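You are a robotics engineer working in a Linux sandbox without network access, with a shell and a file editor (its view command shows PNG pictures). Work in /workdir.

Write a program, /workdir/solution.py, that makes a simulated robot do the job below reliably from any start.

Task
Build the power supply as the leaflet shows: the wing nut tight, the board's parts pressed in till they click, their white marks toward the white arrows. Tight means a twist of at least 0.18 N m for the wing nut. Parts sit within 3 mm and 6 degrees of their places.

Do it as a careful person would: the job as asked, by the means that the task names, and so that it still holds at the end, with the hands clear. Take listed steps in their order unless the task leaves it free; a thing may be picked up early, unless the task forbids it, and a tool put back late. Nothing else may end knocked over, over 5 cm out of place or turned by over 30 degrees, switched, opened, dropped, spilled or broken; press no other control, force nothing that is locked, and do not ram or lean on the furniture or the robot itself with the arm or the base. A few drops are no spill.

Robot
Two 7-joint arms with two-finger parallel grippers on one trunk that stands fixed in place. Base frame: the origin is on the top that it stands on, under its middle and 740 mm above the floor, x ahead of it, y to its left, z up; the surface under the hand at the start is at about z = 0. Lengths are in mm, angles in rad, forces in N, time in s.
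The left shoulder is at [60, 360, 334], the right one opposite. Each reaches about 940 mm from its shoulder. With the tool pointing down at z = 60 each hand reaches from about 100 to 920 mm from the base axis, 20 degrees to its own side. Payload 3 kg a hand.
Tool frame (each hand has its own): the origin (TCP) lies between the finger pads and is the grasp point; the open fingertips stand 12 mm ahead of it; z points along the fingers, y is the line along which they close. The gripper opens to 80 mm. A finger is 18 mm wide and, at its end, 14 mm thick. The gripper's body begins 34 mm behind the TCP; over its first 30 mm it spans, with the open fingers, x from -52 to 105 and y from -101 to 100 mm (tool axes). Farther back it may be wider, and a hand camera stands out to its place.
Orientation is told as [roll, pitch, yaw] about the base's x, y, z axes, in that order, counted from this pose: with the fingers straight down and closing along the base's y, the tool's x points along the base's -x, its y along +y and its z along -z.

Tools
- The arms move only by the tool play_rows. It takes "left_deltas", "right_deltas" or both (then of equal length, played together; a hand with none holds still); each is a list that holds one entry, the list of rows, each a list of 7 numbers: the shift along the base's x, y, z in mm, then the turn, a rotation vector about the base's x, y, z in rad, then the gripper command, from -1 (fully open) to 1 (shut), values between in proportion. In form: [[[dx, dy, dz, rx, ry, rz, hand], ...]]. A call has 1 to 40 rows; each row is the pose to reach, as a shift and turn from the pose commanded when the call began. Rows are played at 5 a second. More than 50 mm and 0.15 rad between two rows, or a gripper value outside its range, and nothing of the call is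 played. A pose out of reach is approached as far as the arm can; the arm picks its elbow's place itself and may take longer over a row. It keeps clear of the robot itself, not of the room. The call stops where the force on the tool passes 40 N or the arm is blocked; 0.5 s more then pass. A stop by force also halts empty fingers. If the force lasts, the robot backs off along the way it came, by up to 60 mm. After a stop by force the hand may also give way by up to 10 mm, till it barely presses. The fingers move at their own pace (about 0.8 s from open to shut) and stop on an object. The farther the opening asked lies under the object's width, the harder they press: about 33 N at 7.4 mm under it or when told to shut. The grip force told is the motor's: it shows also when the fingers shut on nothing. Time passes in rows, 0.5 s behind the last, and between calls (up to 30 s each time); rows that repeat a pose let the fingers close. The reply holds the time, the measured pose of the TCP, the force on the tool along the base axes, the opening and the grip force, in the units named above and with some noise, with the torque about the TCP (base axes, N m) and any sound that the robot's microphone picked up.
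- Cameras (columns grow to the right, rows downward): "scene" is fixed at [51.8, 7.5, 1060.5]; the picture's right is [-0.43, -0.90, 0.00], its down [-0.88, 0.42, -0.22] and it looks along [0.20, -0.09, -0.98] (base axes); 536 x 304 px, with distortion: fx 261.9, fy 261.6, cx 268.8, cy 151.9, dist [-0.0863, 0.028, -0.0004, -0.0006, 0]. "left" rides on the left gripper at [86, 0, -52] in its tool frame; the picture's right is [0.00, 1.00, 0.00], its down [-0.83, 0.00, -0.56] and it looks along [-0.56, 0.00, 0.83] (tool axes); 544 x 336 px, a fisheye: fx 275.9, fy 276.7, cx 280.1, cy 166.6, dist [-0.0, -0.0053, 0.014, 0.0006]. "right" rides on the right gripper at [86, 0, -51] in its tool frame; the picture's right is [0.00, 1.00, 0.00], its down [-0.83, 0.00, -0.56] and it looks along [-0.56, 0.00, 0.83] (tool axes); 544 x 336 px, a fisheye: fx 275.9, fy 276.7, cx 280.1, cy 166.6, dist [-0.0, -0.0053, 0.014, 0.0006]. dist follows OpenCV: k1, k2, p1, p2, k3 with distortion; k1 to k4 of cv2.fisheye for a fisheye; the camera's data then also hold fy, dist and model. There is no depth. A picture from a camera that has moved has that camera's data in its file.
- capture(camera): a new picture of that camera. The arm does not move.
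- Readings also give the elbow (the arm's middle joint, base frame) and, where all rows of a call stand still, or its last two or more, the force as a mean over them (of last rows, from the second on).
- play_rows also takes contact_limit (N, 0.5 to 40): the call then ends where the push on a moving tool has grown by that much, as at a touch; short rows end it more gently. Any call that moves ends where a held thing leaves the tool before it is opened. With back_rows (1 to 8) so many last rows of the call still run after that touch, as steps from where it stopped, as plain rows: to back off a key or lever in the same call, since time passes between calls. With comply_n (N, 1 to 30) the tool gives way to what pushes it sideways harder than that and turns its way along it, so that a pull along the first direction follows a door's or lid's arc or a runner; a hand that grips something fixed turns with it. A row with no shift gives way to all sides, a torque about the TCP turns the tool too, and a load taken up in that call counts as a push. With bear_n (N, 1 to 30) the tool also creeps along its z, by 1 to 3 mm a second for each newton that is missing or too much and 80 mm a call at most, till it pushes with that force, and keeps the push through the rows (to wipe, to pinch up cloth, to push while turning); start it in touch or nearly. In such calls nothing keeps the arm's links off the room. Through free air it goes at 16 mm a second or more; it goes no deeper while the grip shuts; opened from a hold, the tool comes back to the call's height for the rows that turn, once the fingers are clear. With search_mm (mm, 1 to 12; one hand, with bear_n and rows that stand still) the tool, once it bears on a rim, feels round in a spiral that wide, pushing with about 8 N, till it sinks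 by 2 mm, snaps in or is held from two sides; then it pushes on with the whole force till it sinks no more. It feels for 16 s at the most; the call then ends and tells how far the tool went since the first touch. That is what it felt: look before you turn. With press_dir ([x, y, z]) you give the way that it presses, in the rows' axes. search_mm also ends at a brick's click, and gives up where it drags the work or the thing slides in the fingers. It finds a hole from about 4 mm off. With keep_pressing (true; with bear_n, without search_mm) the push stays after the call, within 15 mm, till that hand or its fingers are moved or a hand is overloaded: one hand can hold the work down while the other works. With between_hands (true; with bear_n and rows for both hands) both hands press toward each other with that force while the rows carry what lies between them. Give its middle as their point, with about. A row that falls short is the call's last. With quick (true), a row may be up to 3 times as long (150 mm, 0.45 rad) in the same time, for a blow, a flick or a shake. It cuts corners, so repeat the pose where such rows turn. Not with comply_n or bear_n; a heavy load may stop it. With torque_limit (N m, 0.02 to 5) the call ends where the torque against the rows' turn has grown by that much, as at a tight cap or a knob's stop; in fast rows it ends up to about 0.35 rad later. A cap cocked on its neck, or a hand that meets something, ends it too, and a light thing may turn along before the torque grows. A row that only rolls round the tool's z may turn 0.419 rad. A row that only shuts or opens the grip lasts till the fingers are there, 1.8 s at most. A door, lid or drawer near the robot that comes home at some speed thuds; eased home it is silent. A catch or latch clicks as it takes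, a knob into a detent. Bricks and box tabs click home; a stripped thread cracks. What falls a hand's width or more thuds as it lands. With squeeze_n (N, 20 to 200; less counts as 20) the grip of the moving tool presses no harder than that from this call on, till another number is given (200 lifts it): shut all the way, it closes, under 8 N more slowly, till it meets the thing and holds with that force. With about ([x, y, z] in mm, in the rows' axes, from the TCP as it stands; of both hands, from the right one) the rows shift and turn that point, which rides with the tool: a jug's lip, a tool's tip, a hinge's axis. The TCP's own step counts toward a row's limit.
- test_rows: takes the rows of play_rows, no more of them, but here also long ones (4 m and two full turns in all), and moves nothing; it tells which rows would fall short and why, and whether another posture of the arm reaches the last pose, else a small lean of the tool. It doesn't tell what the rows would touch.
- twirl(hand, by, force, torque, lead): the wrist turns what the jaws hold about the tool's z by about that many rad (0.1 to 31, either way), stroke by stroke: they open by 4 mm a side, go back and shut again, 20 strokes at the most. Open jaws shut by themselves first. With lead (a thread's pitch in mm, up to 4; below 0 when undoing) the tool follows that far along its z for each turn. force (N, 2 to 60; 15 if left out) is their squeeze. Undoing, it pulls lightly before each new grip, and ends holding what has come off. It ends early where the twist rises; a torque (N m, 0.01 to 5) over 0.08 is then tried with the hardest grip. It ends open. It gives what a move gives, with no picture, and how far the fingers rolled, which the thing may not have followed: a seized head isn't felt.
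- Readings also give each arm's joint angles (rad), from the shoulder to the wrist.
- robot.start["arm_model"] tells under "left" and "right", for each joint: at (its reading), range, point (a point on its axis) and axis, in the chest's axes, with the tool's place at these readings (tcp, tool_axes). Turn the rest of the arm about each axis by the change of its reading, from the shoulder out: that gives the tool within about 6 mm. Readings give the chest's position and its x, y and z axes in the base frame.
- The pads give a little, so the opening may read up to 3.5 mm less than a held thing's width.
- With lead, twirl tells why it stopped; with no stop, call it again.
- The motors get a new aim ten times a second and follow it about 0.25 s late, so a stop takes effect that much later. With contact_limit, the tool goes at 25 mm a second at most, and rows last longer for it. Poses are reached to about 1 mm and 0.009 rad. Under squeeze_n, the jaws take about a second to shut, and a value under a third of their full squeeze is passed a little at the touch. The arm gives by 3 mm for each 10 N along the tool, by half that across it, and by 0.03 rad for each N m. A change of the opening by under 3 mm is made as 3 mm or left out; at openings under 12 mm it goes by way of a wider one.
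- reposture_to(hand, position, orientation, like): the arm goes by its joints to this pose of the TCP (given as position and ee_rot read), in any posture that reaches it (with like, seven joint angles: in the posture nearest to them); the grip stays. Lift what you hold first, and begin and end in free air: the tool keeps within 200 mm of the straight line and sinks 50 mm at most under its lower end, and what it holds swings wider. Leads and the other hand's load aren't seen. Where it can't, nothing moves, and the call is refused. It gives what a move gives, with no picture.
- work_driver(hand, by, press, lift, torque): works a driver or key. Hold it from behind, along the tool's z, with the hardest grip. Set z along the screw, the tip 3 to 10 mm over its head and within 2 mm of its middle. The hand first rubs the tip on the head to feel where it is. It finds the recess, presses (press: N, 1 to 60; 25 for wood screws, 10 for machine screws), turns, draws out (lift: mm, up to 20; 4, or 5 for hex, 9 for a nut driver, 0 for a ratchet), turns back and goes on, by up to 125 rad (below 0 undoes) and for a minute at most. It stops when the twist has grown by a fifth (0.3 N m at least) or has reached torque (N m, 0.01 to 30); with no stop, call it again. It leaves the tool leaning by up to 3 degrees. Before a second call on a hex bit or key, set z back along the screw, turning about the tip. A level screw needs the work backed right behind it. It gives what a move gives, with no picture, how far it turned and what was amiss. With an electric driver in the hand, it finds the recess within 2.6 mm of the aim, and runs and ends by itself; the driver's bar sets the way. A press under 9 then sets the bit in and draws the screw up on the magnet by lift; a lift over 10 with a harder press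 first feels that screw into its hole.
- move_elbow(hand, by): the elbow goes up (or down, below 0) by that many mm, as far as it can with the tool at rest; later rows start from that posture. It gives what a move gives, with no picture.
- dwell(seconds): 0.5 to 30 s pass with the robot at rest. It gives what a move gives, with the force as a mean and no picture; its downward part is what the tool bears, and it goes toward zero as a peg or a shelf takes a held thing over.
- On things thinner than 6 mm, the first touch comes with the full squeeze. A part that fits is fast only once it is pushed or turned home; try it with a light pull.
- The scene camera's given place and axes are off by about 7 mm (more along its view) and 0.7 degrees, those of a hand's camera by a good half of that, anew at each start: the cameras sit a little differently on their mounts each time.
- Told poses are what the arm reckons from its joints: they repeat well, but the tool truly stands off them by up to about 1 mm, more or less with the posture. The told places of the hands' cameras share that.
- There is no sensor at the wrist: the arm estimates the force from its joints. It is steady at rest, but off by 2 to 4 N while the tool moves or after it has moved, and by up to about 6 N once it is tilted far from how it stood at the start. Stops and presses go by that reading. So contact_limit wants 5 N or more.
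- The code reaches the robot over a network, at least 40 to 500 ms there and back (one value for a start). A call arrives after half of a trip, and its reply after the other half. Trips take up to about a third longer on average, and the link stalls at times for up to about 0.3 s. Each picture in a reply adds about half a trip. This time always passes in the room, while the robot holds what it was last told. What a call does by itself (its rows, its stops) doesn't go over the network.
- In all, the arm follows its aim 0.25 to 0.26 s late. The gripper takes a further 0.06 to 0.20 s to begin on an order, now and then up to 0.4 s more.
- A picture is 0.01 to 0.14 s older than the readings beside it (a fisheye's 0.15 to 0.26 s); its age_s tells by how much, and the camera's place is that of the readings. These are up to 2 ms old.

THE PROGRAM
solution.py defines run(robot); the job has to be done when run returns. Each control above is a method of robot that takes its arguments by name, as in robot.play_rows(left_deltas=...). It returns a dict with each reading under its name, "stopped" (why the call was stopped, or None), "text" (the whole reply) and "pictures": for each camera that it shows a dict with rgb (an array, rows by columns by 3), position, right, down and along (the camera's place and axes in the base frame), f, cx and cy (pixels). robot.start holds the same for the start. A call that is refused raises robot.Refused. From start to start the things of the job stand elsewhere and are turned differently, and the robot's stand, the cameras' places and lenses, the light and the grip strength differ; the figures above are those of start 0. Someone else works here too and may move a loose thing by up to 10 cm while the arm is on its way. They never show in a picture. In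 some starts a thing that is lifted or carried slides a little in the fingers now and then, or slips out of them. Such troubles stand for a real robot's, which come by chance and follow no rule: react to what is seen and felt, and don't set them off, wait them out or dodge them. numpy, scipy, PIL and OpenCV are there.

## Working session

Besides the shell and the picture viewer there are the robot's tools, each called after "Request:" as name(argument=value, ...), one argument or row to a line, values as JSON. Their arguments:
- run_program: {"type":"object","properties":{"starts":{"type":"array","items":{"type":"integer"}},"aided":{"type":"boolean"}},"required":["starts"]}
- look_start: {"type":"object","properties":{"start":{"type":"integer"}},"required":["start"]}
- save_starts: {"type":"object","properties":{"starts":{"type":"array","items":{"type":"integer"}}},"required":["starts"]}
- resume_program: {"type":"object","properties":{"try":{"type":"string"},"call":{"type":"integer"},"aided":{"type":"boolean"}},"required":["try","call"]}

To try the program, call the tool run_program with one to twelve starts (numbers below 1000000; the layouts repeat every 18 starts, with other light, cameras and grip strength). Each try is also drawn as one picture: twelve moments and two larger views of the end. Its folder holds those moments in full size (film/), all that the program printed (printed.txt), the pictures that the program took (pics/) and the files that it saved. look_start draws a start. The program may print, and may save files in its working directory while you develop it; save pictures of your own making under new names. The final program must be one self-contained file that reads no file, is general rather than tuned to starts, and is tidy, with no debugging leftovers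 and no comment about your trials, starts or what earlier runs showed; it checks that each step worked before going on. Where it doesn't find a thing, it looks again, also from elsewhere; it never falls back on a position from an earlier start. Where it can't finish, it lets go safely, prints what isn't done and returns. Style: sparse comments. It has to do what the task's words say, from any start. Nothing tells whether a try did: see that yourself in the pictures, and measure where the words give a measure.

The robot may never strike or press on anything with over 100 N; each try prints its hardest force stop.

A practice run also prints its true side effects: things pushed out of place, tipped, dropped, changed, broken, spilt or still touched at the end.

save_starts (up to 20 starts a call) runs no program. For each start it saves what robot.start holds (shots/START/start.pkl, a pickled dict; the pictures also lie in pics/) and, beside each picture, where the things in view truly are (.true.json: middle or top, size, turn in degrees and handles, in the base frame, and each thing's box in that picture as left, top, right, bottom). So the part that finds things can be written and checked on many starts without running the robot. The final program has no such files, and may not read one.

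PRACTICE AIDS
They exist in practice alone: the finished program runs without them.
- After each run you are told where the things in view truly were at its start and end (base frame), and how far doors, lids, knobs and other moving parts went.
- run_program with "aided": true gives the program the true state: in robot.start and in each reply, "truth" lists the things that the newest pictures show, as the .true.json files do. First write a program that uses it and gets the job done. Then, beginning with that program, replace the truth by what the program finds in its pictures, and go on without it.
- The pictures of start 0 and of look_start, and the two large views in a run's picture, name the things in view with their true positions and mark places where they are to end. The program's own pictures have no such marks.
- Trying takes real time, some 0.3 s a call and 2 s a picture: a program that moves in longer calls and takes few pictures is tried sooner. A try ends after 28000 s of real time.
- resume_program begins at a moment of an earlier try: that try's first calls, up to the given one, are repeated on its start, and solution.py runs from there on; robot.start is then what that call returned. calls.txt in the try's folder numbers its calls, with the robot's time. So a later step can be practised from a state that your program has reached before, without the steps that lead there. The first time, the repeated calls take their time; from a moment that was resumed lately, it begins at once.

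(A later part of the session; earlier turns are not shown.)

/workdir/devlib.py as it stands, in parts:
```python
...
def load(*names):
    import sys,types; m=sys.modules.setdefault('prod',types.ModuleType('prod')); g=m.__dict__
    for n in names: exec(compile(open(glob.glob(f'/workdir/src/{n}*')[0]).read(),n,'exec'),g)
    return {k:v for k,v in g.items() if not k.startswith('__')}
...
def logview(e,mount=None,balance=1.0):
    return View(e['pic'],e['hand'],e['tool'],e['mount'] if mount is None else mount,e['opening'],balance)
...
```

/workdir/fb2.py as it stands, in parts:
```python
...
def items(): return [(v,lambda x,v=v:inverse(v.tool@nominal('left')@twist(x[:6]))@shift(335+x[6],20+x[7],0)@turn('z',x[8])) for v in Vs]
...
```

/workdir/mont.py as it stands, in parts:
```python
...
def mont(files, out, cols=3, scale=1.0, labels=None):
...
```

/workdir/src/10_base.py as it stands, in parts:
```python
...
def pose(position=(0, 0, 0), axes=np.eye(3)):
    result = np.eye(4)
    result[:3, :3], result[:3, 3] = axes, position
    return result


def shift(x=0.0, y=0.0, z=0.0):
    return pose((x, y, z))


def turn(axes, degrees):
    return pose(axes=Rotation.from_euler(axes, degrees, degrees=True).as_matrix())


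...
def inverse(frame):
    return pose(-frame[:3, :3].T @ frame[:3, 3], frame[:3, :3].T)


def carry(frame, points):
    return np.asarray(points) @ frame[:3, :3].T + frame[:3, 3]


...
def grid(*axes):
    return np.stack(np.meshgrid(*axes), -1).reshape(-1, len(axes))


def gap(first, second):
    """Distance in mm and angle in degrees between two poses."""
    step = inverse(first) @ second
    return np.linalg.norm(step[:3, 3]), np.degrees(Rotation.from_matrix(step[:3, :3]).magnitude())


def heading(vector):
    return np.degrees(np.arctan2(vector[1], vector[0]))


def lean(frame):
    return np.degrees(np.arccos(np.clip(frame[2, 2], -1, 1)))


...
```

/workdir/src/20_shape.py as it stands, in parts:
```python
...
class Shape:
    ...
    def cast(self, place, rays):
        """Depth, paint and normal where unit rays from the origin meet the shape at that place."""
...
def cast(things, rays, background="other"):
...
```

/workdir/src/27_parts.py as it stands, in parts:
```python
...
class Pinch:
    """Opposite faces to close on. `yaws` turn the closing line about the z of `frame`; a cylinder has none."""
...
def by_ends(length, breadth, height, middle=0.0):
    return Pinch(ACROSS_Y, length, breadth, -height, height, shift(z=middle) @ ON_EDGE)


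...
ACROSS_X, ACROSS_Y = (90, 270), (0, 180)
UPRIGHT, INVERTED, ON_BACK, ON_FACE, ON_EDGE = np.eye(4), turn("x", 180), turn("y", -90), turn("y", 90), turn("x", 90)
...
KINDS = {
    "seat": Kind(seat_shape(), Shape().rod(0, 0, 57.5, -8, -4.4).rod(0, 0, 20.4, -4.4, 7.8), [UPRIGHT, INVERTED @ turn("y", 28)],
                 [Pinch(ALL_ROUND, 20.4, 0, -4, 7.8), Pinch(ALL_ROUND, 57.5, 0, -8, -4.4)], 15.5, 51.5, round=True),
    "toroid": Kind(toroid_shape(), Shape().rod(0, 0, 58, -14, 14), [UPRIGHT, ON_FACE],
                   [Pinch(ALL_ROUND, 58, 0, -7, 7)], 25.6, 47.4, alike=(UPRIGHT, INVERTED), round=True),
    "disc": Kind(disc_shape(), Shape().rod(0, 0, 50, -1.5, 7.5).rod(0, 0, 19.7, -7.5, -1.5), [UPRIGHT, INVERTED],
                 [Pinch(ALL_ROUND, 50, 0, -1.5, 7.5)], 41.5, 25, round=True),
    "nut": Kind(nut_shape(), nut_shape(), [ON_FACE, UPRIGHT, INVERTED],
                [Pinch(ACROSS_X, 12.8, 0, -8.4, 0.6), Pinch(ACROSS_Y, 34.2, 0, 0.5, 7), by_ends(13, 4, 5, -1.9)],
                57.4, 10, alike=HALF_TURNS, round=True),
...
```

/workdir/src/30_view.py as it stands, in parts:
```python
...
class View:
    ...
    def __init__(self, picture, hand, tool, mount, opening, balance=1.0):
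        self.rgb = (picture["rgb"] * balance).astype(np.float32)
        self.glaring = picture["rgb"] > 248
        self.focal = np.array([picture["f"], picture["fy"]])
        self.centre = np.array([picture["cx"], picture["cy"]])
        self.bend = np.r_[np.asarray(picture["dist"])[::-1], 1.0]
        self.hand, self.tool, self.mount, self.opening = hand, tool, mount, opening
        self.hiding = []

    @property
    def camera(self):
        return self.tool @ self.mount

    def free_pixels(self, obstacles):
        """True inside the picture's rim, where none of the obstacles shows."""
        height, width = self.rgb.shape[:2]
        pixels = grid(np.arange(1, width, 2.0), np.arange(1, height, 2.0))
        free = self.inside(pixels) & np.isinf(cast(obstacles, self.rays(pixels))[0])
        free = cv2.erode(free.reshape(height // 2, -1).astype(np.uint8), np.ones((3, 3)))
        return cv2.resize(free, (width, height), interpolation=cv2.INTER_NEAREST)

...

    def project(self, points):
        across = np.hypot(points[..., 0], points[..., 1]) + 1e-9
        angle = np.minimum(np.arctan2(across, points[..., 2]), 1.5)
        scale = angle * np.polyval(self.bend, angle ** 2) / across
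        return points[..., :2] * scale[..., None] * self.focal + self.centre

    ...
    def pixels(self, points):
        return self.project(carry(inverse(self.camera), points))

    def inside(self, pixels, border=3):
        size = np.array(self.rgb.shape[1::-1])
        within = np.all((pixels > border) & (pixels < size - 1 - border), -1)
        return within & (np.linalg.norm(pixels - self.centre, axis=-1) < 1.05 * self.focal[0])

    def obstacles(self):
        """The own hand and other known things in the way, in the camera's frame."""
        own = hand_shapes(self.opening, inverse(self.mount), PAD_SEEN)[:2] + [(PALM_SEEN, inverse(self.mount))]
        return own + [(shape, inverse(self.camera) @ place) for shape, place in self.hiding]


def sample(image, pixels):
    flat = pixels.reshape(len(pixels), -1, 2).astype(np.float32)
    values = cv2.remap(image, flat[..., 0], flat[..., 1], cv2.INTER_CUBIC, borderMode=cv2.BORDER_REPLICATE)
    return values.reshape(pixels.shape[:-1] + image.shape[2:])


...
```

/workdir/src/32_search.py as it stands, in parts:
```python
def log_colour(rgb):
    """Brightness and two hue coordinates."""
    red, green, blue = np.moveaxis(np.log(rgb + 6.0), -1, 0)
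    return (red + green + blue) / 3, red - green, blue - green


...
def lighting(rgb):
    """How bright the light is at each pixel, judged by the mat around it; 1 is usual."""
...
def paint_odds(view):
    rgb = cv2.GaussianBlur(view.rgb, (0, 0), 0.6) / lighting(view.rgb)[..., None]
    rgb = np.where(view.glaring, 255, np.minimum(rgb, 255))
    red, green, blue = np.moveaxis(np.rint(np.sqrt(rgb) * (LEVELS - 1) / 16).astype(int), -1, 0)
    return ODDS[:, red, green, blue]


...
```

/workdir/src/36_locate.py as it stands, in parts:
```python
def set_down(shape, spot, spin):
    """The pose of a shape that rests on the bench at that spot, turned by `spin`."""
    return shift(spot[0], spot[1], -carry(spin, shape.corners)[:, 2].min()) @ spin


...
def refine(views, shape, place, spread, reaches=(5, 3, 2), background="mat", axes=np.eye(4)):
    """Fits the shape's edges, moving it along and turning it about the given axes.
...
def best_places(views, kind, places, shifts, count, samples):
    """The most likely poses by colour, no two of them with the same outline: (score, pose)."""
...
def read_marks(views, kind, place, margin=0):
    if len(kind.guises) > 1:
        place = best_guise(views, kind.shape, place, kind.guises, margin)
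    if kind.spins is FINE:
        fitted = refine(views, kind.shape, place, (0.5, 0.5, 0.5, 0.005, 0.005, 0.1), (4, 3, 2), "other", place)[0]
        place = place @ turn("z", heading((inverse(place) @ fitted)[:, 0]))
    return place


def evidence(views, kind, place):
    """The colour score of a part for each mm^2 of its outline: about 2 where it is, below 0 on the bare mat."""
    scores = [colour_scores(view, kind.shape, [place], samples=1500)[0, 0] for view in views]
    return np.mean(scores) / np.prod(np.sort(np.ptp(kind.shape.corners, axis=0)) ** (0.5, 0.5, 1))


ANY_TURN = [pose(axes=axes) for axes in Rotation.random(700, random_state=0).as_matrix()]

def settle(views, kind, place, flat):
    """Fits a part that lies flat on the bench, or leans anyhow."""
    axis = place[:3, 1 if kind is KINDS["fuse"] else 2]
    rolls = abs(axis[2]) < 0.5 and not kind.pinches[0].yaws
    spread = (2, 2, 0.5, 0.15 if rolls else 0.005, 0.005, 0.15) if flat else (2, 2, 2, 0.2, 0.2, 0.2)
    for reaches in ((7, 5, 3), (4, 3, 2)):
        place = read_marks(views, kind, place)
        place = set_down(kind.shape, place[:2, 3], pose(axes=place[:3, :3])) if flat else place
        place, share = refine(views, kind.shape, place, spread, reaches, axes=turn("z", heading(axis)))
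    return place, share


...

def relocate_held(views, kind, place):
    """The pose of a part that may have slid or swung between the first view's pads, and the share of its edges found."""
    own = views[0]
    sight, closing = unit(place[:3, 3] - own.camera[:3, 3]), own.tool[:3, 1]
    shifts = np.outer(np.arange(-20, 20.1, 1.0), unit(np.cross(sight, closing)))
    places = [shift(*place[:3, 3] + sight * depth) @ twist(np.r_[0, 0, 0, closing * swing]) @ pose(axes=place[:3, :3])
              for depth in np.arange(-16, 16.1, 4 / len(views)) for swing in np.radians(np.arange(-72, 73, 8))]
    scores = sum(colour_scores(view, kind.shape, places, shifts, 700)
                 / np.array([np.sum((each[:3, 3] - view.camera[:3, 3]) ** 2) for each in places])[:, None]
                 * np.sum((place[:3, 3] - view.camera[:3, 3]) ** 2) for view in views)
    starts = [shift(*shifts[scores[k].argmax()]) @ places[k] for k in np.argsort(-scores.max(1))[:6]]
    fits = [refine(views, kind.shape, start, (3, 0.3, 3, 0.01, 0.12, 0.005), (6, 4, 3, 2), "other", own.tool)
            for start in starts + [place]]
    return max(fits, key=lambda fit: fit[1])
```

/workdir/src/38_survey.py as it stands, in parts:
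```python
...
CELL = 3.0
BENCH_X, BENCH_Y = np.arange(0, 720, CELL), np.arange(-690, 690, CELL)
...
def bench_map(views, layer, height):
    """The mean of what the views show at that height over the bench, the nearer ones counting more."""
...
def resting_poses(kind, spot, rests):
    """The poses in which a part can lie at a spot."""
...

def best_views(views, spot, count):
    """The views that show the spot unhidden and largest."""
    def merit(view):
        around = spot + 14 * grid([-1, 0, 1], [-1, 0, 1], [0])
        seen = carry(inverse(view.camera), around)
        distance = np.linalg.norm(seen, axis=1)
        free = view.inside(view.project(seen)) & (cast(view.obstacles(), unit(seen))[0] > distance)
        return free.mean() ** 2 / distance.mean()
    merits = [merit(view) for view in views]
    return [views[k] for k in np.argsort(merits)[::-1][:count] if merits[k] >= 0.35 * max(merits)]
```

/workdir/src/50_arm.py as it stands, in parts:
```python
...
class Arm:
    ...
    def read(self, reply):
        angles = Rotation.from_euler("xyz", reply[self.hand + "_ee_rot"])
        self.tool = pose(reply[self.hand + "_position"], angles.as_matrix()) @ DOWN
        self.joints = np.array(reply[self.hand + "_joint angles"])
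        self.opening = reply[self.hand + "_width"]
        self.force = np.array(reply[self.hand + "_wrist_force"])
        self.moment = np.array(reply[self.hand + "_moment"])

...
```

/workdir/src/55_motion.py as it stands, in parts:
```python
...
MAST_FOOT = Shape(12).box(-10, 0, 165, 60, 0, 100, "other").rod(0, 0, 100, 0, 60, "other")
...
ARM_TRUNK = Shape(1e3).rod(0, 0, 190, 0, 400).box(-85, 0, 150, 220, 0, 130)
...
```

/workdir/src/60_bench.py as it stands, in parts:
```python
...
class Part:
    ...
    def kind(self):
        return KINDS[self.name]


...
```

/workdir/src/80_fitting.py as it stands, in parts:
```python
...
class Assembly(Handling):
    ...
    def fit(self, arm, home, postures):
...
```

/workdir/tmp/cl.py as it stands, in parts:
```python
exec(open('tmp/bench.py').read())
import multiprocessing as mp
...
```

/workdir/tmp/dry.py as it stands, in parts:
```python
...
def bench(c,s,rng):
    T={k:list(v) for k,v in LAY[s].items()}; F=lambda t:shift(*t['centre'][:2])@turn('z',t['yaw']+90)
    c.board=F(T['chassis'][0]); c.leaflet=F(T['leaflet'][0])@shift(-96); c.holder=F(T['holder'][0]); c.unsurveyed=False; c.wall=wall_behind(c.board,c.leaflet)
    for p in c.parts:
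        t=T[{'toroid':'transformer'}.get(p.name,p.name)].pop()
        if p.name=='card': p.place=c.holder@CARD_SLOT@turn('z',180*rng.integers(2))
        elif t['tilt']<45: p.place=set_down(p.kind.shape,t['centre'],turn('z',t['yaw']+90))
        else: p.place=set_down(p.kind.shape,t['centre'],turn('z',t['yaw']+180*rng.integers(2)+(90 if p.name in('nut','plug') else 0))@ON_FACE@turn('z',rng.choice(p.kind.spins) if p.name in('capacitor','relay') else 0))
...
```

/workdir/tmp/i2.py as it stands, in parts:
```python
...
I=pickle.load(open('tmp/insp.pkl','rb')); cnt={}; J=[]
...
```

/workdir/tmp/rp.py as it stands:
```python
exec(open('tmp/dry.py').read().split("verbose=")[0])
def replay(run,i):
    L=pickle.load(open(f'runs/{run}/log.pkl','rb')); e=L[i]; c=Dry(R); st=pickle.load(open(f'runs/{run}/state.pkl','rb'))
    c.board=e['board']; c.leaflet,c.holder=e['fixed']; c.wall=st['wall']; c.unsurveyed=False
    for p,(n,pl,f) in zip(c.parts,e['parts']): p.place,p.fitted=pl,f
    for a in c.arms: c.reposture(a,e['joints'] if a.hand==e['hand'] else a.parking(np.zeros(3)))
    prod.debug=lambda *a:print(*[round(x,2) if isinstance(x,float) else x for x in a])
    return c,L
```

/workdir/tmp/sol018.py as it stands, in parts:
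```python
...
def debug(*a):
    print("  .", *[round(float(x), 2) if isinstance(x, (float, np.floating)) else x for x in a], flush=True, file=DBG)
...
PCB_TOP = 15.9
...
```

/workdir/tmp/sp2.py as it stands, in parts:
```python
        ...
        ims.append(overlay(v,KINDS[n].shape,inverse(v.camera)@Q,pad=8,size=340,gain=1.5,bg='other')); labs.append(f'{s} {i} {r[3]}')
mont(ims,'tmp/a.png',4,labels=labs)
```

```bash
cd /workdir
python - <<'E'
def sub(p,old,new,n=1):
    s=open(p).read(); assert s.count(old)>=1,(p,old); open(p,'w').write(s.replace(old,new))
def between(p,a,b,new):
    s=open(p).read(); i=s.index(a); j=s.index(b,i) if b else len(s); open(p,'w').write(s[:i]+new+s[j:])
# --- parts
sub('src/27_parts.py','''[ON_FACE, UPRIGHT, INVERTED],
                [Pinch(ACROSS_X, 12.8, 0, -8.4, 0.6), Pinch(ACROSS_Y, 34.2, 0, 0.5, 7), by_ends(13, 4, 5, -1.9)],''',
'''[ON_FACE, UPRIGHT, INVERTED, *(ON_FACE @ turn("z", roll) for roll in (-11, 11))],
                [Pinch(ACROSS_X, 13.4, 0, -8.4, 0.6), Pinch((0, 180, 11, 191, -11, 169), 34.2, 0, 0.5, 7), by_ends(12, 4, 5, -2.4)],''')
# --- view
between('src/30_view.py','    def free_pixels','    def project','''    def coarse(self, values):
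        """A picture of what `values` gives for every other pixel."""
        height, width = self.rgb.shape[:2]
        found = values(grid(np.arange(1, width, 2.0), np.arange(1, height, 2.0)))
        return found.reshape(height // 2, -1).astype(np.uint8).repeat(2, 0).repeat(2, 1)

    def free_pixels(self, obstacles):
        """True inside the picture's rim, where none of the obstacles shows."""
        free = self.coarse(lambda pixels: self.inside(pixels) & np.isinf(cast(obstacles, self.rays(pixels))[0]))
        return cv2.erode(free, np.ones((5, 5)))

    @cached_property
    def odds(self):
        """The paints' odds against what is known to lie behind, blank at the rim and where the own hand shows."""
        odds = paint_odds(self)
        if self.behind:
            things = [(shape, inverse(self.camera) @ place) for shape, place in self.behind]
            known = self.coarse(lambda pixels: cast(things, self.rays(pixels))[1])
            odds = odds - np.max([np.maximum(odds[paint], 0) * cv2.dilate(np.uint8(known == paint), np.ones((3, 3)))
                                  for paint in np.unique(known)], 0)
        return odds * self.free_pixels(self.obstacles()[:3])

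''')
sub('src/30_view.py','        self.hiding = []\n','        self.hiding, self.behind = [], []\n')
# --- locate
between('src/36_locate.py','def settle','def relocate_held','''def settle(views, kind, place, flat, background):
    """Fits a part that lies flat, or leans anyhow."""
    axis = place[:3, 1 if kind is KINDS["fuse"] else 2]
    rolls = abs(axis[2]) < 0.5 and not kind.pinches[0].yaws
    spread = (2, 2, 0.5, 0.15 if rolls else 0.005, 0.005, 0.15) if flat else (2, 2, 2, 0.2, 0.2, 0.2)
    for reaches in ((7, 5, 3), (4, 3, 2)):
        place = read_marks(views, kind, place)
        place = set_down(kind.shape, place[:2, 3], pose(axes=place[:3, :3])) if flat else place
        place, share = refine(views, kind.shape, place, spread, reaches, background, turn("z", heading(axis)))
    return place, share


def locate(views, kind, spot, reach, raised=False):
    """The pose of a part that lies or leans near the spot, and the share of its edges found. It may be `raised` off the mat."""
    steps = np.linspace(-reach, reach, 11 + int(reach / 3))
    shifts, found = grid(steps, steps, np.arange(0, 56, 3.7) if raised else [0]), []
    for poses, count, flat, merit in ((resting_poses(kind, spot, kind.rests[:1]), 2, not raised, 1.0),
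                                      (resting_poses(kind, spot, kind.rests[1:]), 2, not raised, 0.9),
                                      ([set_down(kind.shape, spot, spin) for spin in ANY_TURN], 5, False, 0.85)):
        for _, place in best_places(views, kind, poses, shifts, count, 250) if poses else []:
            place, share = settle(views, kind, place, flat, "other" if raised else "mat")
            found.append(((merit if flat else 0.85) * share * max(evidence(views, kind, place) + 1, 0.01) ** 0.5, share, place))
        if max(found, key=lambda fit: fit[0])[1] > 0.8 and not raised:
            break
    debug("locate", [(round(m, 2), round(s, 2), round(lean(p))) for m, s, p in found])
    _, share, place = max(found, key=lambda fit: fit[0])
    return place, share


def displacement(first, second):
    """How far a part has slid and swung, in mm at about its rim."""
    return np.linalg.norm(first[:3, 3] - second[:3, 3]) + np.degrees(np.arccos(min(first[:3, 2] @ second[:3, 2], 1))) / 3


''')
sub('src/36_locate.py','''    return max(fits, key=lambda fit: fit[1])''','''    return max(fits, key=lambda fit: fit[1] - 0.004 * displacement(fit[0], place))''')
sub('src/36_locate.py','(0.5, 0.5, 0.5, 0.005, 0.005, 0.1), (4, 3, 2)','(0.4, 0.4, 0.5, 0.005, 0.005, 0.15), (4, 3, 2)')
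# --- survey
sub('src/38_survey.py','''def best_views(''','''def changed_pixels(view, earlier, moved):
    """The pixels that differ from an earlier view from about the same place, soft shadows aside.

    `moved` takes the board from where it is to where it was."""
    def features(rgb):
        shade, warm, cool = log_colour(cv2.GaussianBlur(rgb, (0, 0), 0.8) + 6)
        return np.dstack([(shade - cv2.GaussianBlur(shade, (0, 0), 10)) / 0.3, warm / 0.15, cool / 0.15])

    height, width = view.rgb.shape[:2]
    rays = view.rays(grid(np.arange(width), np.arange(height))) @ view.camera[:3, :3].T
    points = view.camera[:3, 3] + rays * (PCB_TOP - view.camera[2, 3]) / np.minimum(rays[:, 2:], -0.1)
    before = features(sample(earlier.rgb, earlier.pixels(carry(moved, points)).reshape(height, width, 2)))
    now = features(view.rgb)
    return np.min([np.sum((now - np.roll(before, step, (0, 1))) ** 2, 2) for step in grid([-1, 0, 1], [-1, 0, 1])], 0) > 1


def new_spots(views, earlier, moved, count):
    """The places where most has changed since the earlier views, the clearest first."""
    twins = {view: old for view in views for old in earlier
             if old.hand == view.hand and max(gap(old.camera, view.camera)) < 10}
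    masks = {view: changed_pixels(view, old, moved) for view, old in twins.items()}
    heights, spots = (8, 18, 28, 38, 50), []
    maps = np.array([cv2.GaussianBlur(bench_map(masks, masks.get, height), (0, 0), 8 / CELL) for height in heights])
    while len(spots) < count and maps.max() > 0.12:
        level, row, column = np.unravel_index(maps.argmax(), maps.shape)
        spots.append(np.array([BENCH_X[column], BENCH_Y[row], heights[level]]))
        debug("new spot", spots[-1], maps.max())
        maps[:, np.hypot(*np.meshgrid(BENCH_X - BENCH_X[column], BENCH_Y - BENCH_Y[row])) < 40] = 0
    return spots


def best_views(''')
E
cat > tmp/df.py <<'E'
exec(open('tmp/bench.py').read())
prod.debug=print
ims=[]
for s,name in ((8,'toroid'),(0,'nut')):
    L=pickle.load(open(f'runs/027_start{s}/log.pkl','rb')); I=[i for i,e in enumerate(L) if e['tag']=='survey']
    first=I[:8]; last=[i for i in I if i>I[-1]-3000 and L[i]['parts'][1 if s==8 else 3][1] is None and i>20 and L[i]['parts'][0 if s else 2][2] is not None or (s==8 and i>20 and L[i]['time']>1500)]
    now=[i for i in last if any(max(gap(L[i]['tool'],L[j]['tool']))<10 for j in first)]
    now=now[-8:] if s==0 else now[:8]
    e=L[now[0]]; M={x['hand']:(x['mount'],x['balance']) for x in L[30:]}
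    mk=lambda i:logview(L[i],*M[L[i]['hand']]); old=[mk(i) for i in first]; new=[mk(i) for i in now]
    p0=next(x for x in L if x['tag'].startswith('insp'))
    masks=[(MAST_FOOT,np.eye(4)),(ARM_TRUNK,shift(60,360)),(ARM_TRUNK,shift(60,-360))]+[(KINDS[n].bulk,p if f is None else e['board']@f) for n,p,f in e['parts']+p0['parts'] if p is not None or f is not None]
    for v in new: v.hiding=masks
    print(s,now,[t['centre'] for i in now for t in L[i]['truth'] if t['name'].endswith('nut' if s==0 else 'former')][:1])
    new_spots(new,old,p0['board']@inverse(e['board']),4)
    for v in new[:8:4]:
        o=min(old,key=lambda o:gap(o.camera,v.camera)[0]+1e3*(o.hand!=v.hand)); m=changed_pixels(v,o,p0['board']@inverse(e['board']))*v.free_pixels(masks)>0
        im=np.clip(v.rgb[...,::-1],0,255).astype(np.uint8).copy(); im[m]=(im[m]//2)+np.uint8([127,0,127]); ims.append(cv2.rotate(im,cv2.ROTATE_180))
mont(ims,'tmp/a.png',2)
E
python tmp/df.py
```

```text
8 [170, 171, 172, 173, 174, 175, 176, 177] [[317.0, 119.0, 22.0]]
new spot [318. 132.  28.] 0.9517625990382502
new spot [ 681. -690.   50.] 0.9371680121011242
new spot [ 678. -648.   50.] 0.9159112603545554
new spot [ 717. -471.   28.] 0.8473486498017478
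0 [371, 372, 373, 374, 375, 376, 377, 378] [[447.0, 47.0, 15.0]]
new spot [600. 636.  50.] 0.9613813499074354
new spot [636. 654.  50.] 0.9550396912016156
new spot [609. 183.  28.] 0.9509752510413765
new spot [660. 687.  50.] 0.9460590052552602
```

View /workdir/tmp/a.png

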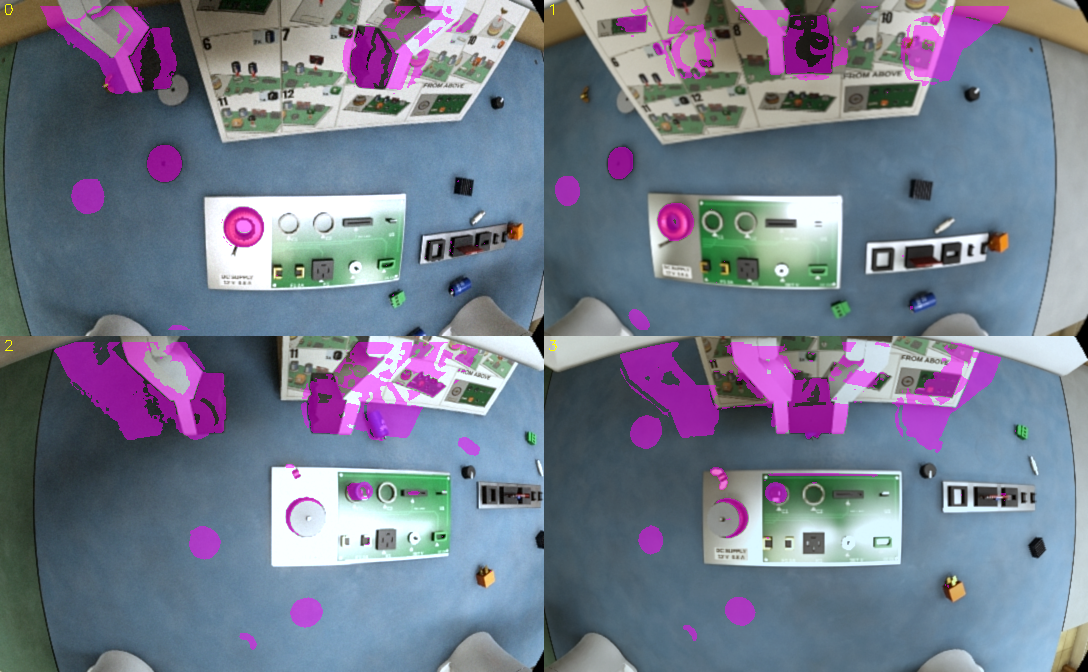

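```bash
cd /workdir && wc -l src/*.py && cat src/10_base.py src/15_debug.py src/27_parts.py
```

```text
    82 src/10_base.py
    22 src/15_debug.py
   113 src/20_shape.py
    71 src/25_models.py
   145 src/27_parts.py
   187 src/30_view.py
   106 src/32_search.py
    42 src/34_calib.py
   117 src/36_locate.py
   192 src/38_survey.py
   104 src/45_grasp.py
   125 src/50_arm.py
   247 src/55_motion.py
   172 src/60_bench.py
   219 src/70_looking.py
   241 src/75_handling.py
   187 src/80_fitting.py
  2372 total
"""Builds the power supply with two arms, guided by the hand cameras. Lengths are in mm."""
from dataclasses import dataclass, field
from functools import cache, cached_property

import cv2
import numpy as np
from scipy import ndimage
from scipy.optimize import least_squares, linear_sum_assignment
from scipy.spatial.transform import Rotation

HANDS = ("left", "right")
UP = np.array([0.0, 0.0, 1.0])


class Failure(Exception):
    """The job cannot be finished."""


class Trouble(Exception):
    """A step did not work."""


class Lost(Trouble):
    """A part is not where it was thought to be."""


class Refusal(Trouble):
    """The robot did not take a call."""


# ---------------------------------------------------------------- poses (4 x 4 matrices)

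def pose(position=(0, 0, 0), axes=np.eye(3)):
    result = np.eye(4)
    result[:3, :3], result[:3, 3] = axes, position
    return result


def shift(x=0.0, y=0.0, z=0.0):
    return pose((x, y, z))


def turn(axes, degrees):
    return pose(axes=Rotation.from_euler(axes, degrees, degrees=True).as_matrix())


def twist(six):
    return pose(six[:3], Rotation.from_rotvec(six[3:6]).as_matrix())


def inverse(frame):
    return pose(-frame[:3, :3].T @ frame[:3, 3], frame[:3, :3].T)


def carry(frame, points):
    return np.asarray(points) @ frame[:3, :3].T + frame[:3, 3]


def unit(vectors):
    return vectors / (np.linalg.norm(vectors, axis=-1, keepdims=True) + 1e-12)


def grid(*axes):
    return np.stack(np.meshgrid(*axes), -1).reshape(-1, len(axes))


def gap(first, second):
    """Distance in mm and angle in degrees between two poses."""
    step = inverse(first) @ second
    return np.linalg.norm(step[:3, 3]), np.degrees(Rotation.from_matrix(step[:3, :3]).magnitude())


def heading(vector):
    return np.degrees(np.arctan2(vector[1], vector[0]))


def lean(frame):
    return np.degrees(np.arccos(np.clip(frame[2, 2], -1, 1)))


DOWN = turn("y", 180)

import pickle, time
np.set_printoptions(precision=2, suppress=True, linewidth=170)
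LOG = []
TAG = [""]
np.set_printoptions(legacy="1.25")
DBG = open("dbg.txt", "w") if __name__ not in ("prod",) else None
def debug(*a):
    print("  .", *[round(float(x), 2) if isinstance(x, (float, np.floating)) else x for x in a], flush=True, file=DBG)
def record(view, picture, cell, shot):
    LOG.append(dict(tag=TAG[0], pic=picture, hand=view.hand, tool=view.tool, mount=view.mount, opening=view.opening, joints=cell.arms[HANDS.index(view.hand)].joints, told=cell.arms[HANDS.index(view.hand)].tool, truth=cell.reply.get("truth"), time=cell.reply["time"], balance=cell.arms[HANDS.index(view.hand)].balance, board=getattr(cell, "board", None), load=[a.load and (a.load.part.name, a.load.held) for a in cell.arms], tools=[(a.tool, a.opening) for a in cell.arms], parts=[(p.name, p.place, p.fitted) for p in cell.parts], fixed=(cell.leaflet, cell.holder)))
    TRUTH[:] = LOG[-1]["truth"] = shot.get("truth") or []
def save_log():
    pickle.dump(LOG, open("log.pkl", "wb"))
TRUTH = []
def truly(part, place):
    name = {"toroid": "transformer"}.get(part.name, part.name)
    near = [(place[:3, 3] - t["centre"], t.get("yaw"), t.get("tilt")) for t in TRUTH if t["name"].split()[-1] == name]
    return min(near, key=lambda n: np.linalg.norm(n[0])) if near else None
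def degs(frame):
    return untwist(frame) * [1, 1, 1, 57.3, 57.3, 57.3]
def said(cell):
    return [l[:150] for l in cell.reply["text"].splitlines() if not l.startswith(("left", "right", "time", "chest", "head", "truth"))][:4]


# Each part's frame lies in its middle, with z up as it is fitted and its white mark toward -x.

def with_bore(shape, diameter, low, high, paint="hole"):
    return shape.mark(circle(0, 0, diameter / 2, 12), low, paint).mark(circle(0, 0, diameter / 2, 12), high, paint)


def seat_shape():
    return with_bore(Shape().rod(0, 0, 57.9, -8, -4.4, "black").rod(0, 0, 20.6, -4.4, 7.8, "black"), 6.5, -8, 7.8)


def toroid_shape():
    shape = Shape().rod(0, 0, 58.8, -6.2, 6.2, "yellow")
    for half in (np.eye(4), turn("x", 180)):
        shape.rod(0, 0, 58.4, 6.2, 10.8, "copper", half, 0.97).rod(0, 0, 56.6, 10.8, 13.8, "copper", half, 0.875)
        shape.mark(circle(0, 0, 12.3), 13.8, "other", half)
    return shape


def disc_shape():
    return with_bore(Shape().rod(0, 0, 49.8, -1, 7.5, "grey").rod(0, 0, 19.7, -7.5, -1, "grey"), 6.4, -7.5, 7.5)


def nut_shape():
    shape = with_bore(Shape(3).rod(0, 0, 13.6, -8.4, 0.6, "brass"), 6.7, -8.4, 0.6, "other")
    wing = np.array([(5.8, -8.1), (11, -6.2), (17, 0.5), (16.8, 6.9), (12.2, 8.5), (5.8, 0.9)])
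    return shape.prism(wing, -1.45, 1.45, "brass", SIDE).prism(wing * (-1, 1), -1.45, 1.45, "brass", SIDE)


def capacitor_shape():
    shape = Shape().rod(0, 0, 24.4, -23.2, 18.2, "blue").prism([(-11.4, 5), (-12.5, 0), (-11.4, -5)], -22, 16.2, "white")
    shape.mark(circle(0, 0, 11.4), 18.2, "black").mark(rectangle(-8.9, 0, 5.1, 9.1), 18.4, "white")
    return shape.box(0, 5.15, 4, 0.5, 18.2, 23.4, "steel").box(0, -5.15, 4, 0.5, 18.2, 23.4, "steel")


def card_shape():
    shape = Shape().box(0, 0, 1.7, 43.8, -13.4, 21, "red").box(0, 0, 1.7, 35.7, -20.6, -13.4, "brass")
    shape.mark(rectangle(0, 16.5, 14, 8), -0.95, "white", SIDE)
    return shape.box(-3, -12.6, 4.4, 8.5, -8.5, 0.5, "blue").box(-2.1, 7.5, 2.6, 18.7, -6.5, 0.5, "black")


def sink_shape():
    shape = Shape().box(0, 0, 9.1, 29.8, -15, 15, "black")
    for y in np.linspace(-14.2, 14.2, 7):
        shape.box(0, y, 20.8, 1.6, -15, 15, "black")
    return shape.mark(rectangle(0, 0, 5.1, 10.8), -15, "hole").mark(rectangle(0, 0, 5.1, 10.8), 15, "hole")


def fuse_shape():
    shape = Shape().rod(0, 0, 9.7, -9.6, 9.6, "white", FRONT)
    return shape.rod(0, 0, 10.2, 9.6, 19.1, "steel", FRONT).rod(0, 0, 10.2, -19.1, -9.6, "steel", FRONT)


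def relay_shape():
    shape = Shape().box(0, 0, 27.5, 27.5, -7.8, 17.9, "orange")
    shape.mark(rectangle(0, 13.5, 14.2, 8), -13.9, "white", SIDE).mark(rectangle(-10.6, 0, 6.3, 14.2), 18, "white")
    for blade in ((8.6, 0, 1, 6.1), (-8.1, 0, 6.1, 1), (0, 8.6, 6.1, 1), (0, -8.6, 6.1, 1)):
        shape.box(*blade, -17.9, -7.8, "brass")
    return shape


def knob_shape():
    shape = Shape().rod(0, 0, 23.7, -9.6, 8, "black").rod(0, 0, 23.7, 8, 9.7, "black", taper=0.9)
    shape.mark(circle(0, 0, 3.4, 12), -9.6, "hole")
    return shape.box(-6.65, 0, 11.6, 3, 9.4, 9.95, "white").box(-11.8, 0, 1.2, 3, -6.1, 9.7, "white")


def plug_shape():
    shape = Shape().box(0, 0, 14.6, 23.5, -3.3, 12.9, "green").box(-5.9, 0, 3.3, 10, 10.9, 13.2, "white")
    shape.prism([(3.9, -10.3), (3.9, 10.3), (-1.3, 10.3), (-3.9, 7.7), (-3.9, -7.7), (-1.3, -10.3)], -12.9, -3.3, "green")
    for y in (-7.6, 0, 7.6):
        shape.mark(rectangle(y, 4.3, 4.2, 5.8), 7.4, "black", SIDE).mark(circle(1.3, y, 2.5, 12), 13, "steel")
    return shape


@dataclass(eq=False)
class Pinch:
    """Opposite faces to close on. `yaws` turn the closing line about the z of `frame`; a cylinder has none."""
    yaws: tuple
    width: float
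    breadth: float
    low: float
    high: float
    frame: np.ndarray = field(default_factory=pose)


def by_ends(length, breadth, height, middle=0.0):
    return Pinch(ACROSS_Y, length, breadth, -height, height, shift(z=middle) @ ON_EDGE)


@dataclass(eq=False)
class Kind:
    shape: Shape
    bulk: Shape
    rests: list             # ways to lie on the bench, the usual one first
    pinches: list
    seated: float           # height of its middle when it is home
    travel: float           # from its first touch to home
    spins: tuple = (0,)     # turns about z that change only its marks
    ends: tuple = (np.eye(4),)      # the same, end for end
    alike: tuple = (np.eye(4),)     # turns that change nothing that shows
    round: bool = False

    @cached_property
    def guises(self):
        return [end @ turn("z", spin) for end in self.ends for spin in self.spins]


ALL_ROUND, FINE, SQUARE = (), tuple(range(0, 360, 10)), (0, 90, 180, 270)
ACROSS_X, ACROSS_Y = (90, 270), (0, 180)
UPRIGHT, INVERTED, ON_BACK, ON_FACE, ON_EDGE = np.eye(4), turn("x", 180), turn("y", -90), turn("y", 90), turn("x", 90)
HALF_TURNS = (np.eye(4), turn("z", 180))
KINDS = {
    "seat": Kind(seat_shape(), Shape().rod(0, 0, 57.5, -8, -4.4).rod(0, 0, 20.4, -4.4, 7.8), [UPRIGHT, INVERTED @ turn("y", 28)],
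                 [Pinch(ALL_ROUND, 20.4, 0, -4, 7.8), Pinch(ALL_ROUND, 57.5, 0, -8, -4.4)], 15.5, 51.5, round=True),
    "toroid": Kind(toroid_shape(), Shape().rod(0, 0, 58, -14, 14), [UPRIGHT, ON_FACE],
                   [Pinch(ALL_ROUND, 58, 0, -7, 7)], 25.6, 47.4, alike=(UPRIGHT, INVERTED), round=True),
    "disc": Kind(disc_shape(), Shape().rod(0, 0, 50, -1.5, 7.5).rod(0, 0, 19.7, -7.5, -1.5), [UPRIGHT, INVERTED],
                 [Pinch(ALL_ROUND, 50, 0, -1.5, 7.5)], 41.5, 25, round=True),
    "nut": Kind(nut_shape(), nut_shape(), [ON_FACE, UPRIGHT, INVERTED, *(ON_FACE @ turn("z", roll) for roll in (-11, 11))],
                [Pinch(ACROSS_X, 13.4, 0, -8.4, 0.6), Pinch((0, 180, 11, 191, -11, 169), 34.2, 0, 0.5, 7), by_ends(12, 4, 5, -2.4)],
                57.4, 10, alike=HALF_TURNS, round=True),
    "capacitor": Kind(capacitor_shape(), Shape().rod(0, 0, 24, -23.2, 18.4).box(0, 0, 4, 11, 18.4, 23.5), [ON_FACE, UPRIGHT],
                      [Pinch(ALL_ROUND, 24, 0, -23, 18), by_ends(46.6, 3, 5)], 40, 9.6, spins=FINE,
                      ends=(UPRIGHT, shift(z=-4.8) @ INVERTED)),
    "card": Kind(card_shape(), Shape().box(0, 0, 1.7, 44, -21, 21).box(-3, 0, 4.5, 34, -9, 7), [UPRIGHT, ON_FACE, ON_BACK],
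                 [Pinch(ACROSS_X, 1.7, 20, 8, 21), Pinch(ACROSS_Y, 44, 0.8, -13, 21)], 41.1, 7.2, spins=(0, 180)),
    "sink": Kind(sink_shape(), Shape().box(0, 0, 21, 30, -15, 15), [ON_FACE, UPRIGHT, ON_EDGE],
                 [Pinch(ACROSS_X, 21, 15, -15, 15), Pinch(ACROSS_Y, 30, 10, -15, 15), by_ends(30, 10, 14)], 31, 19.7,
                 alike=HALF_TURNS + (INVERTED, turn("y", 180))),
    "fuse": Kind(fuse_shape(), Shape().rod(0, 0, 10, -19, 19, "other", FRONT), [UPRIGHT],
                 [Pinch(ACROSS_X, 10, 9.5, 0, 0), Pinch(ACROSS_Y, 38.2, 3, -3, 3)], 29.6, 6, alike=HALF_TURNS),
    "relay": Kind(relay_shape(), Shape().box(0, 0, 27.5, 27.5, -8, 18).box(0, 0, 22, 18, -18, -8), [ON_FACE, UPRIGHT, INVERTED],
                  [Pinch(SQUARE, 27.5, 13, -7.8, 17.9), by_ends(35.8, 8, 8)], 35.5, 10.1, spins=SQUARE),
    "knob": Kind(knob_shape(), Shape().rod(0, 0, 23.5, -9.6, 9.8), [UPRIGHT, ON_FACE, INVERTED],
                 [Pinch(ALL_ROUND, 23.5, 0, -9.6, 9.3), by_ends(19.2, 8, 8)], 35.3, 13.2, spins=FINE,
                 ends=(UPRIGHT, INVERTED)),
    "plug": Kind(plug_shape(), Shape().box(0, 0, 14.6, 23.5, -3.3, 13.2).box(0, 0, 7.8, 20.6, -13, -3.3),
                 [ON_FACE, ON_EDGE, INVERTED],
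                 [Pinch(ACROSS_X, 14.6, 11, -3.3, 12.9), Pinch(ACROSS_Y, 23.5, 7, -3.3, 12.9),
                  Pinch(ACROSS_Y, 20.6, 2.5, -12.9, -3.3), by_ends(26, 3.5, 10)], 31, 8.7, spins=(0, 180)),
}
STEPS = [("seat", "stud"), ("toroid", "stud"), ("disc", "stud"), ("nut", "stud"), ("capacitor", "C1"), ("capacitor", "C2"),
         ("card", "card"), ("sink", "sink"), ("fuse", "fuse"), ("relay", "relay"), ("knob", "knob"), ("plug", "plug")]
```

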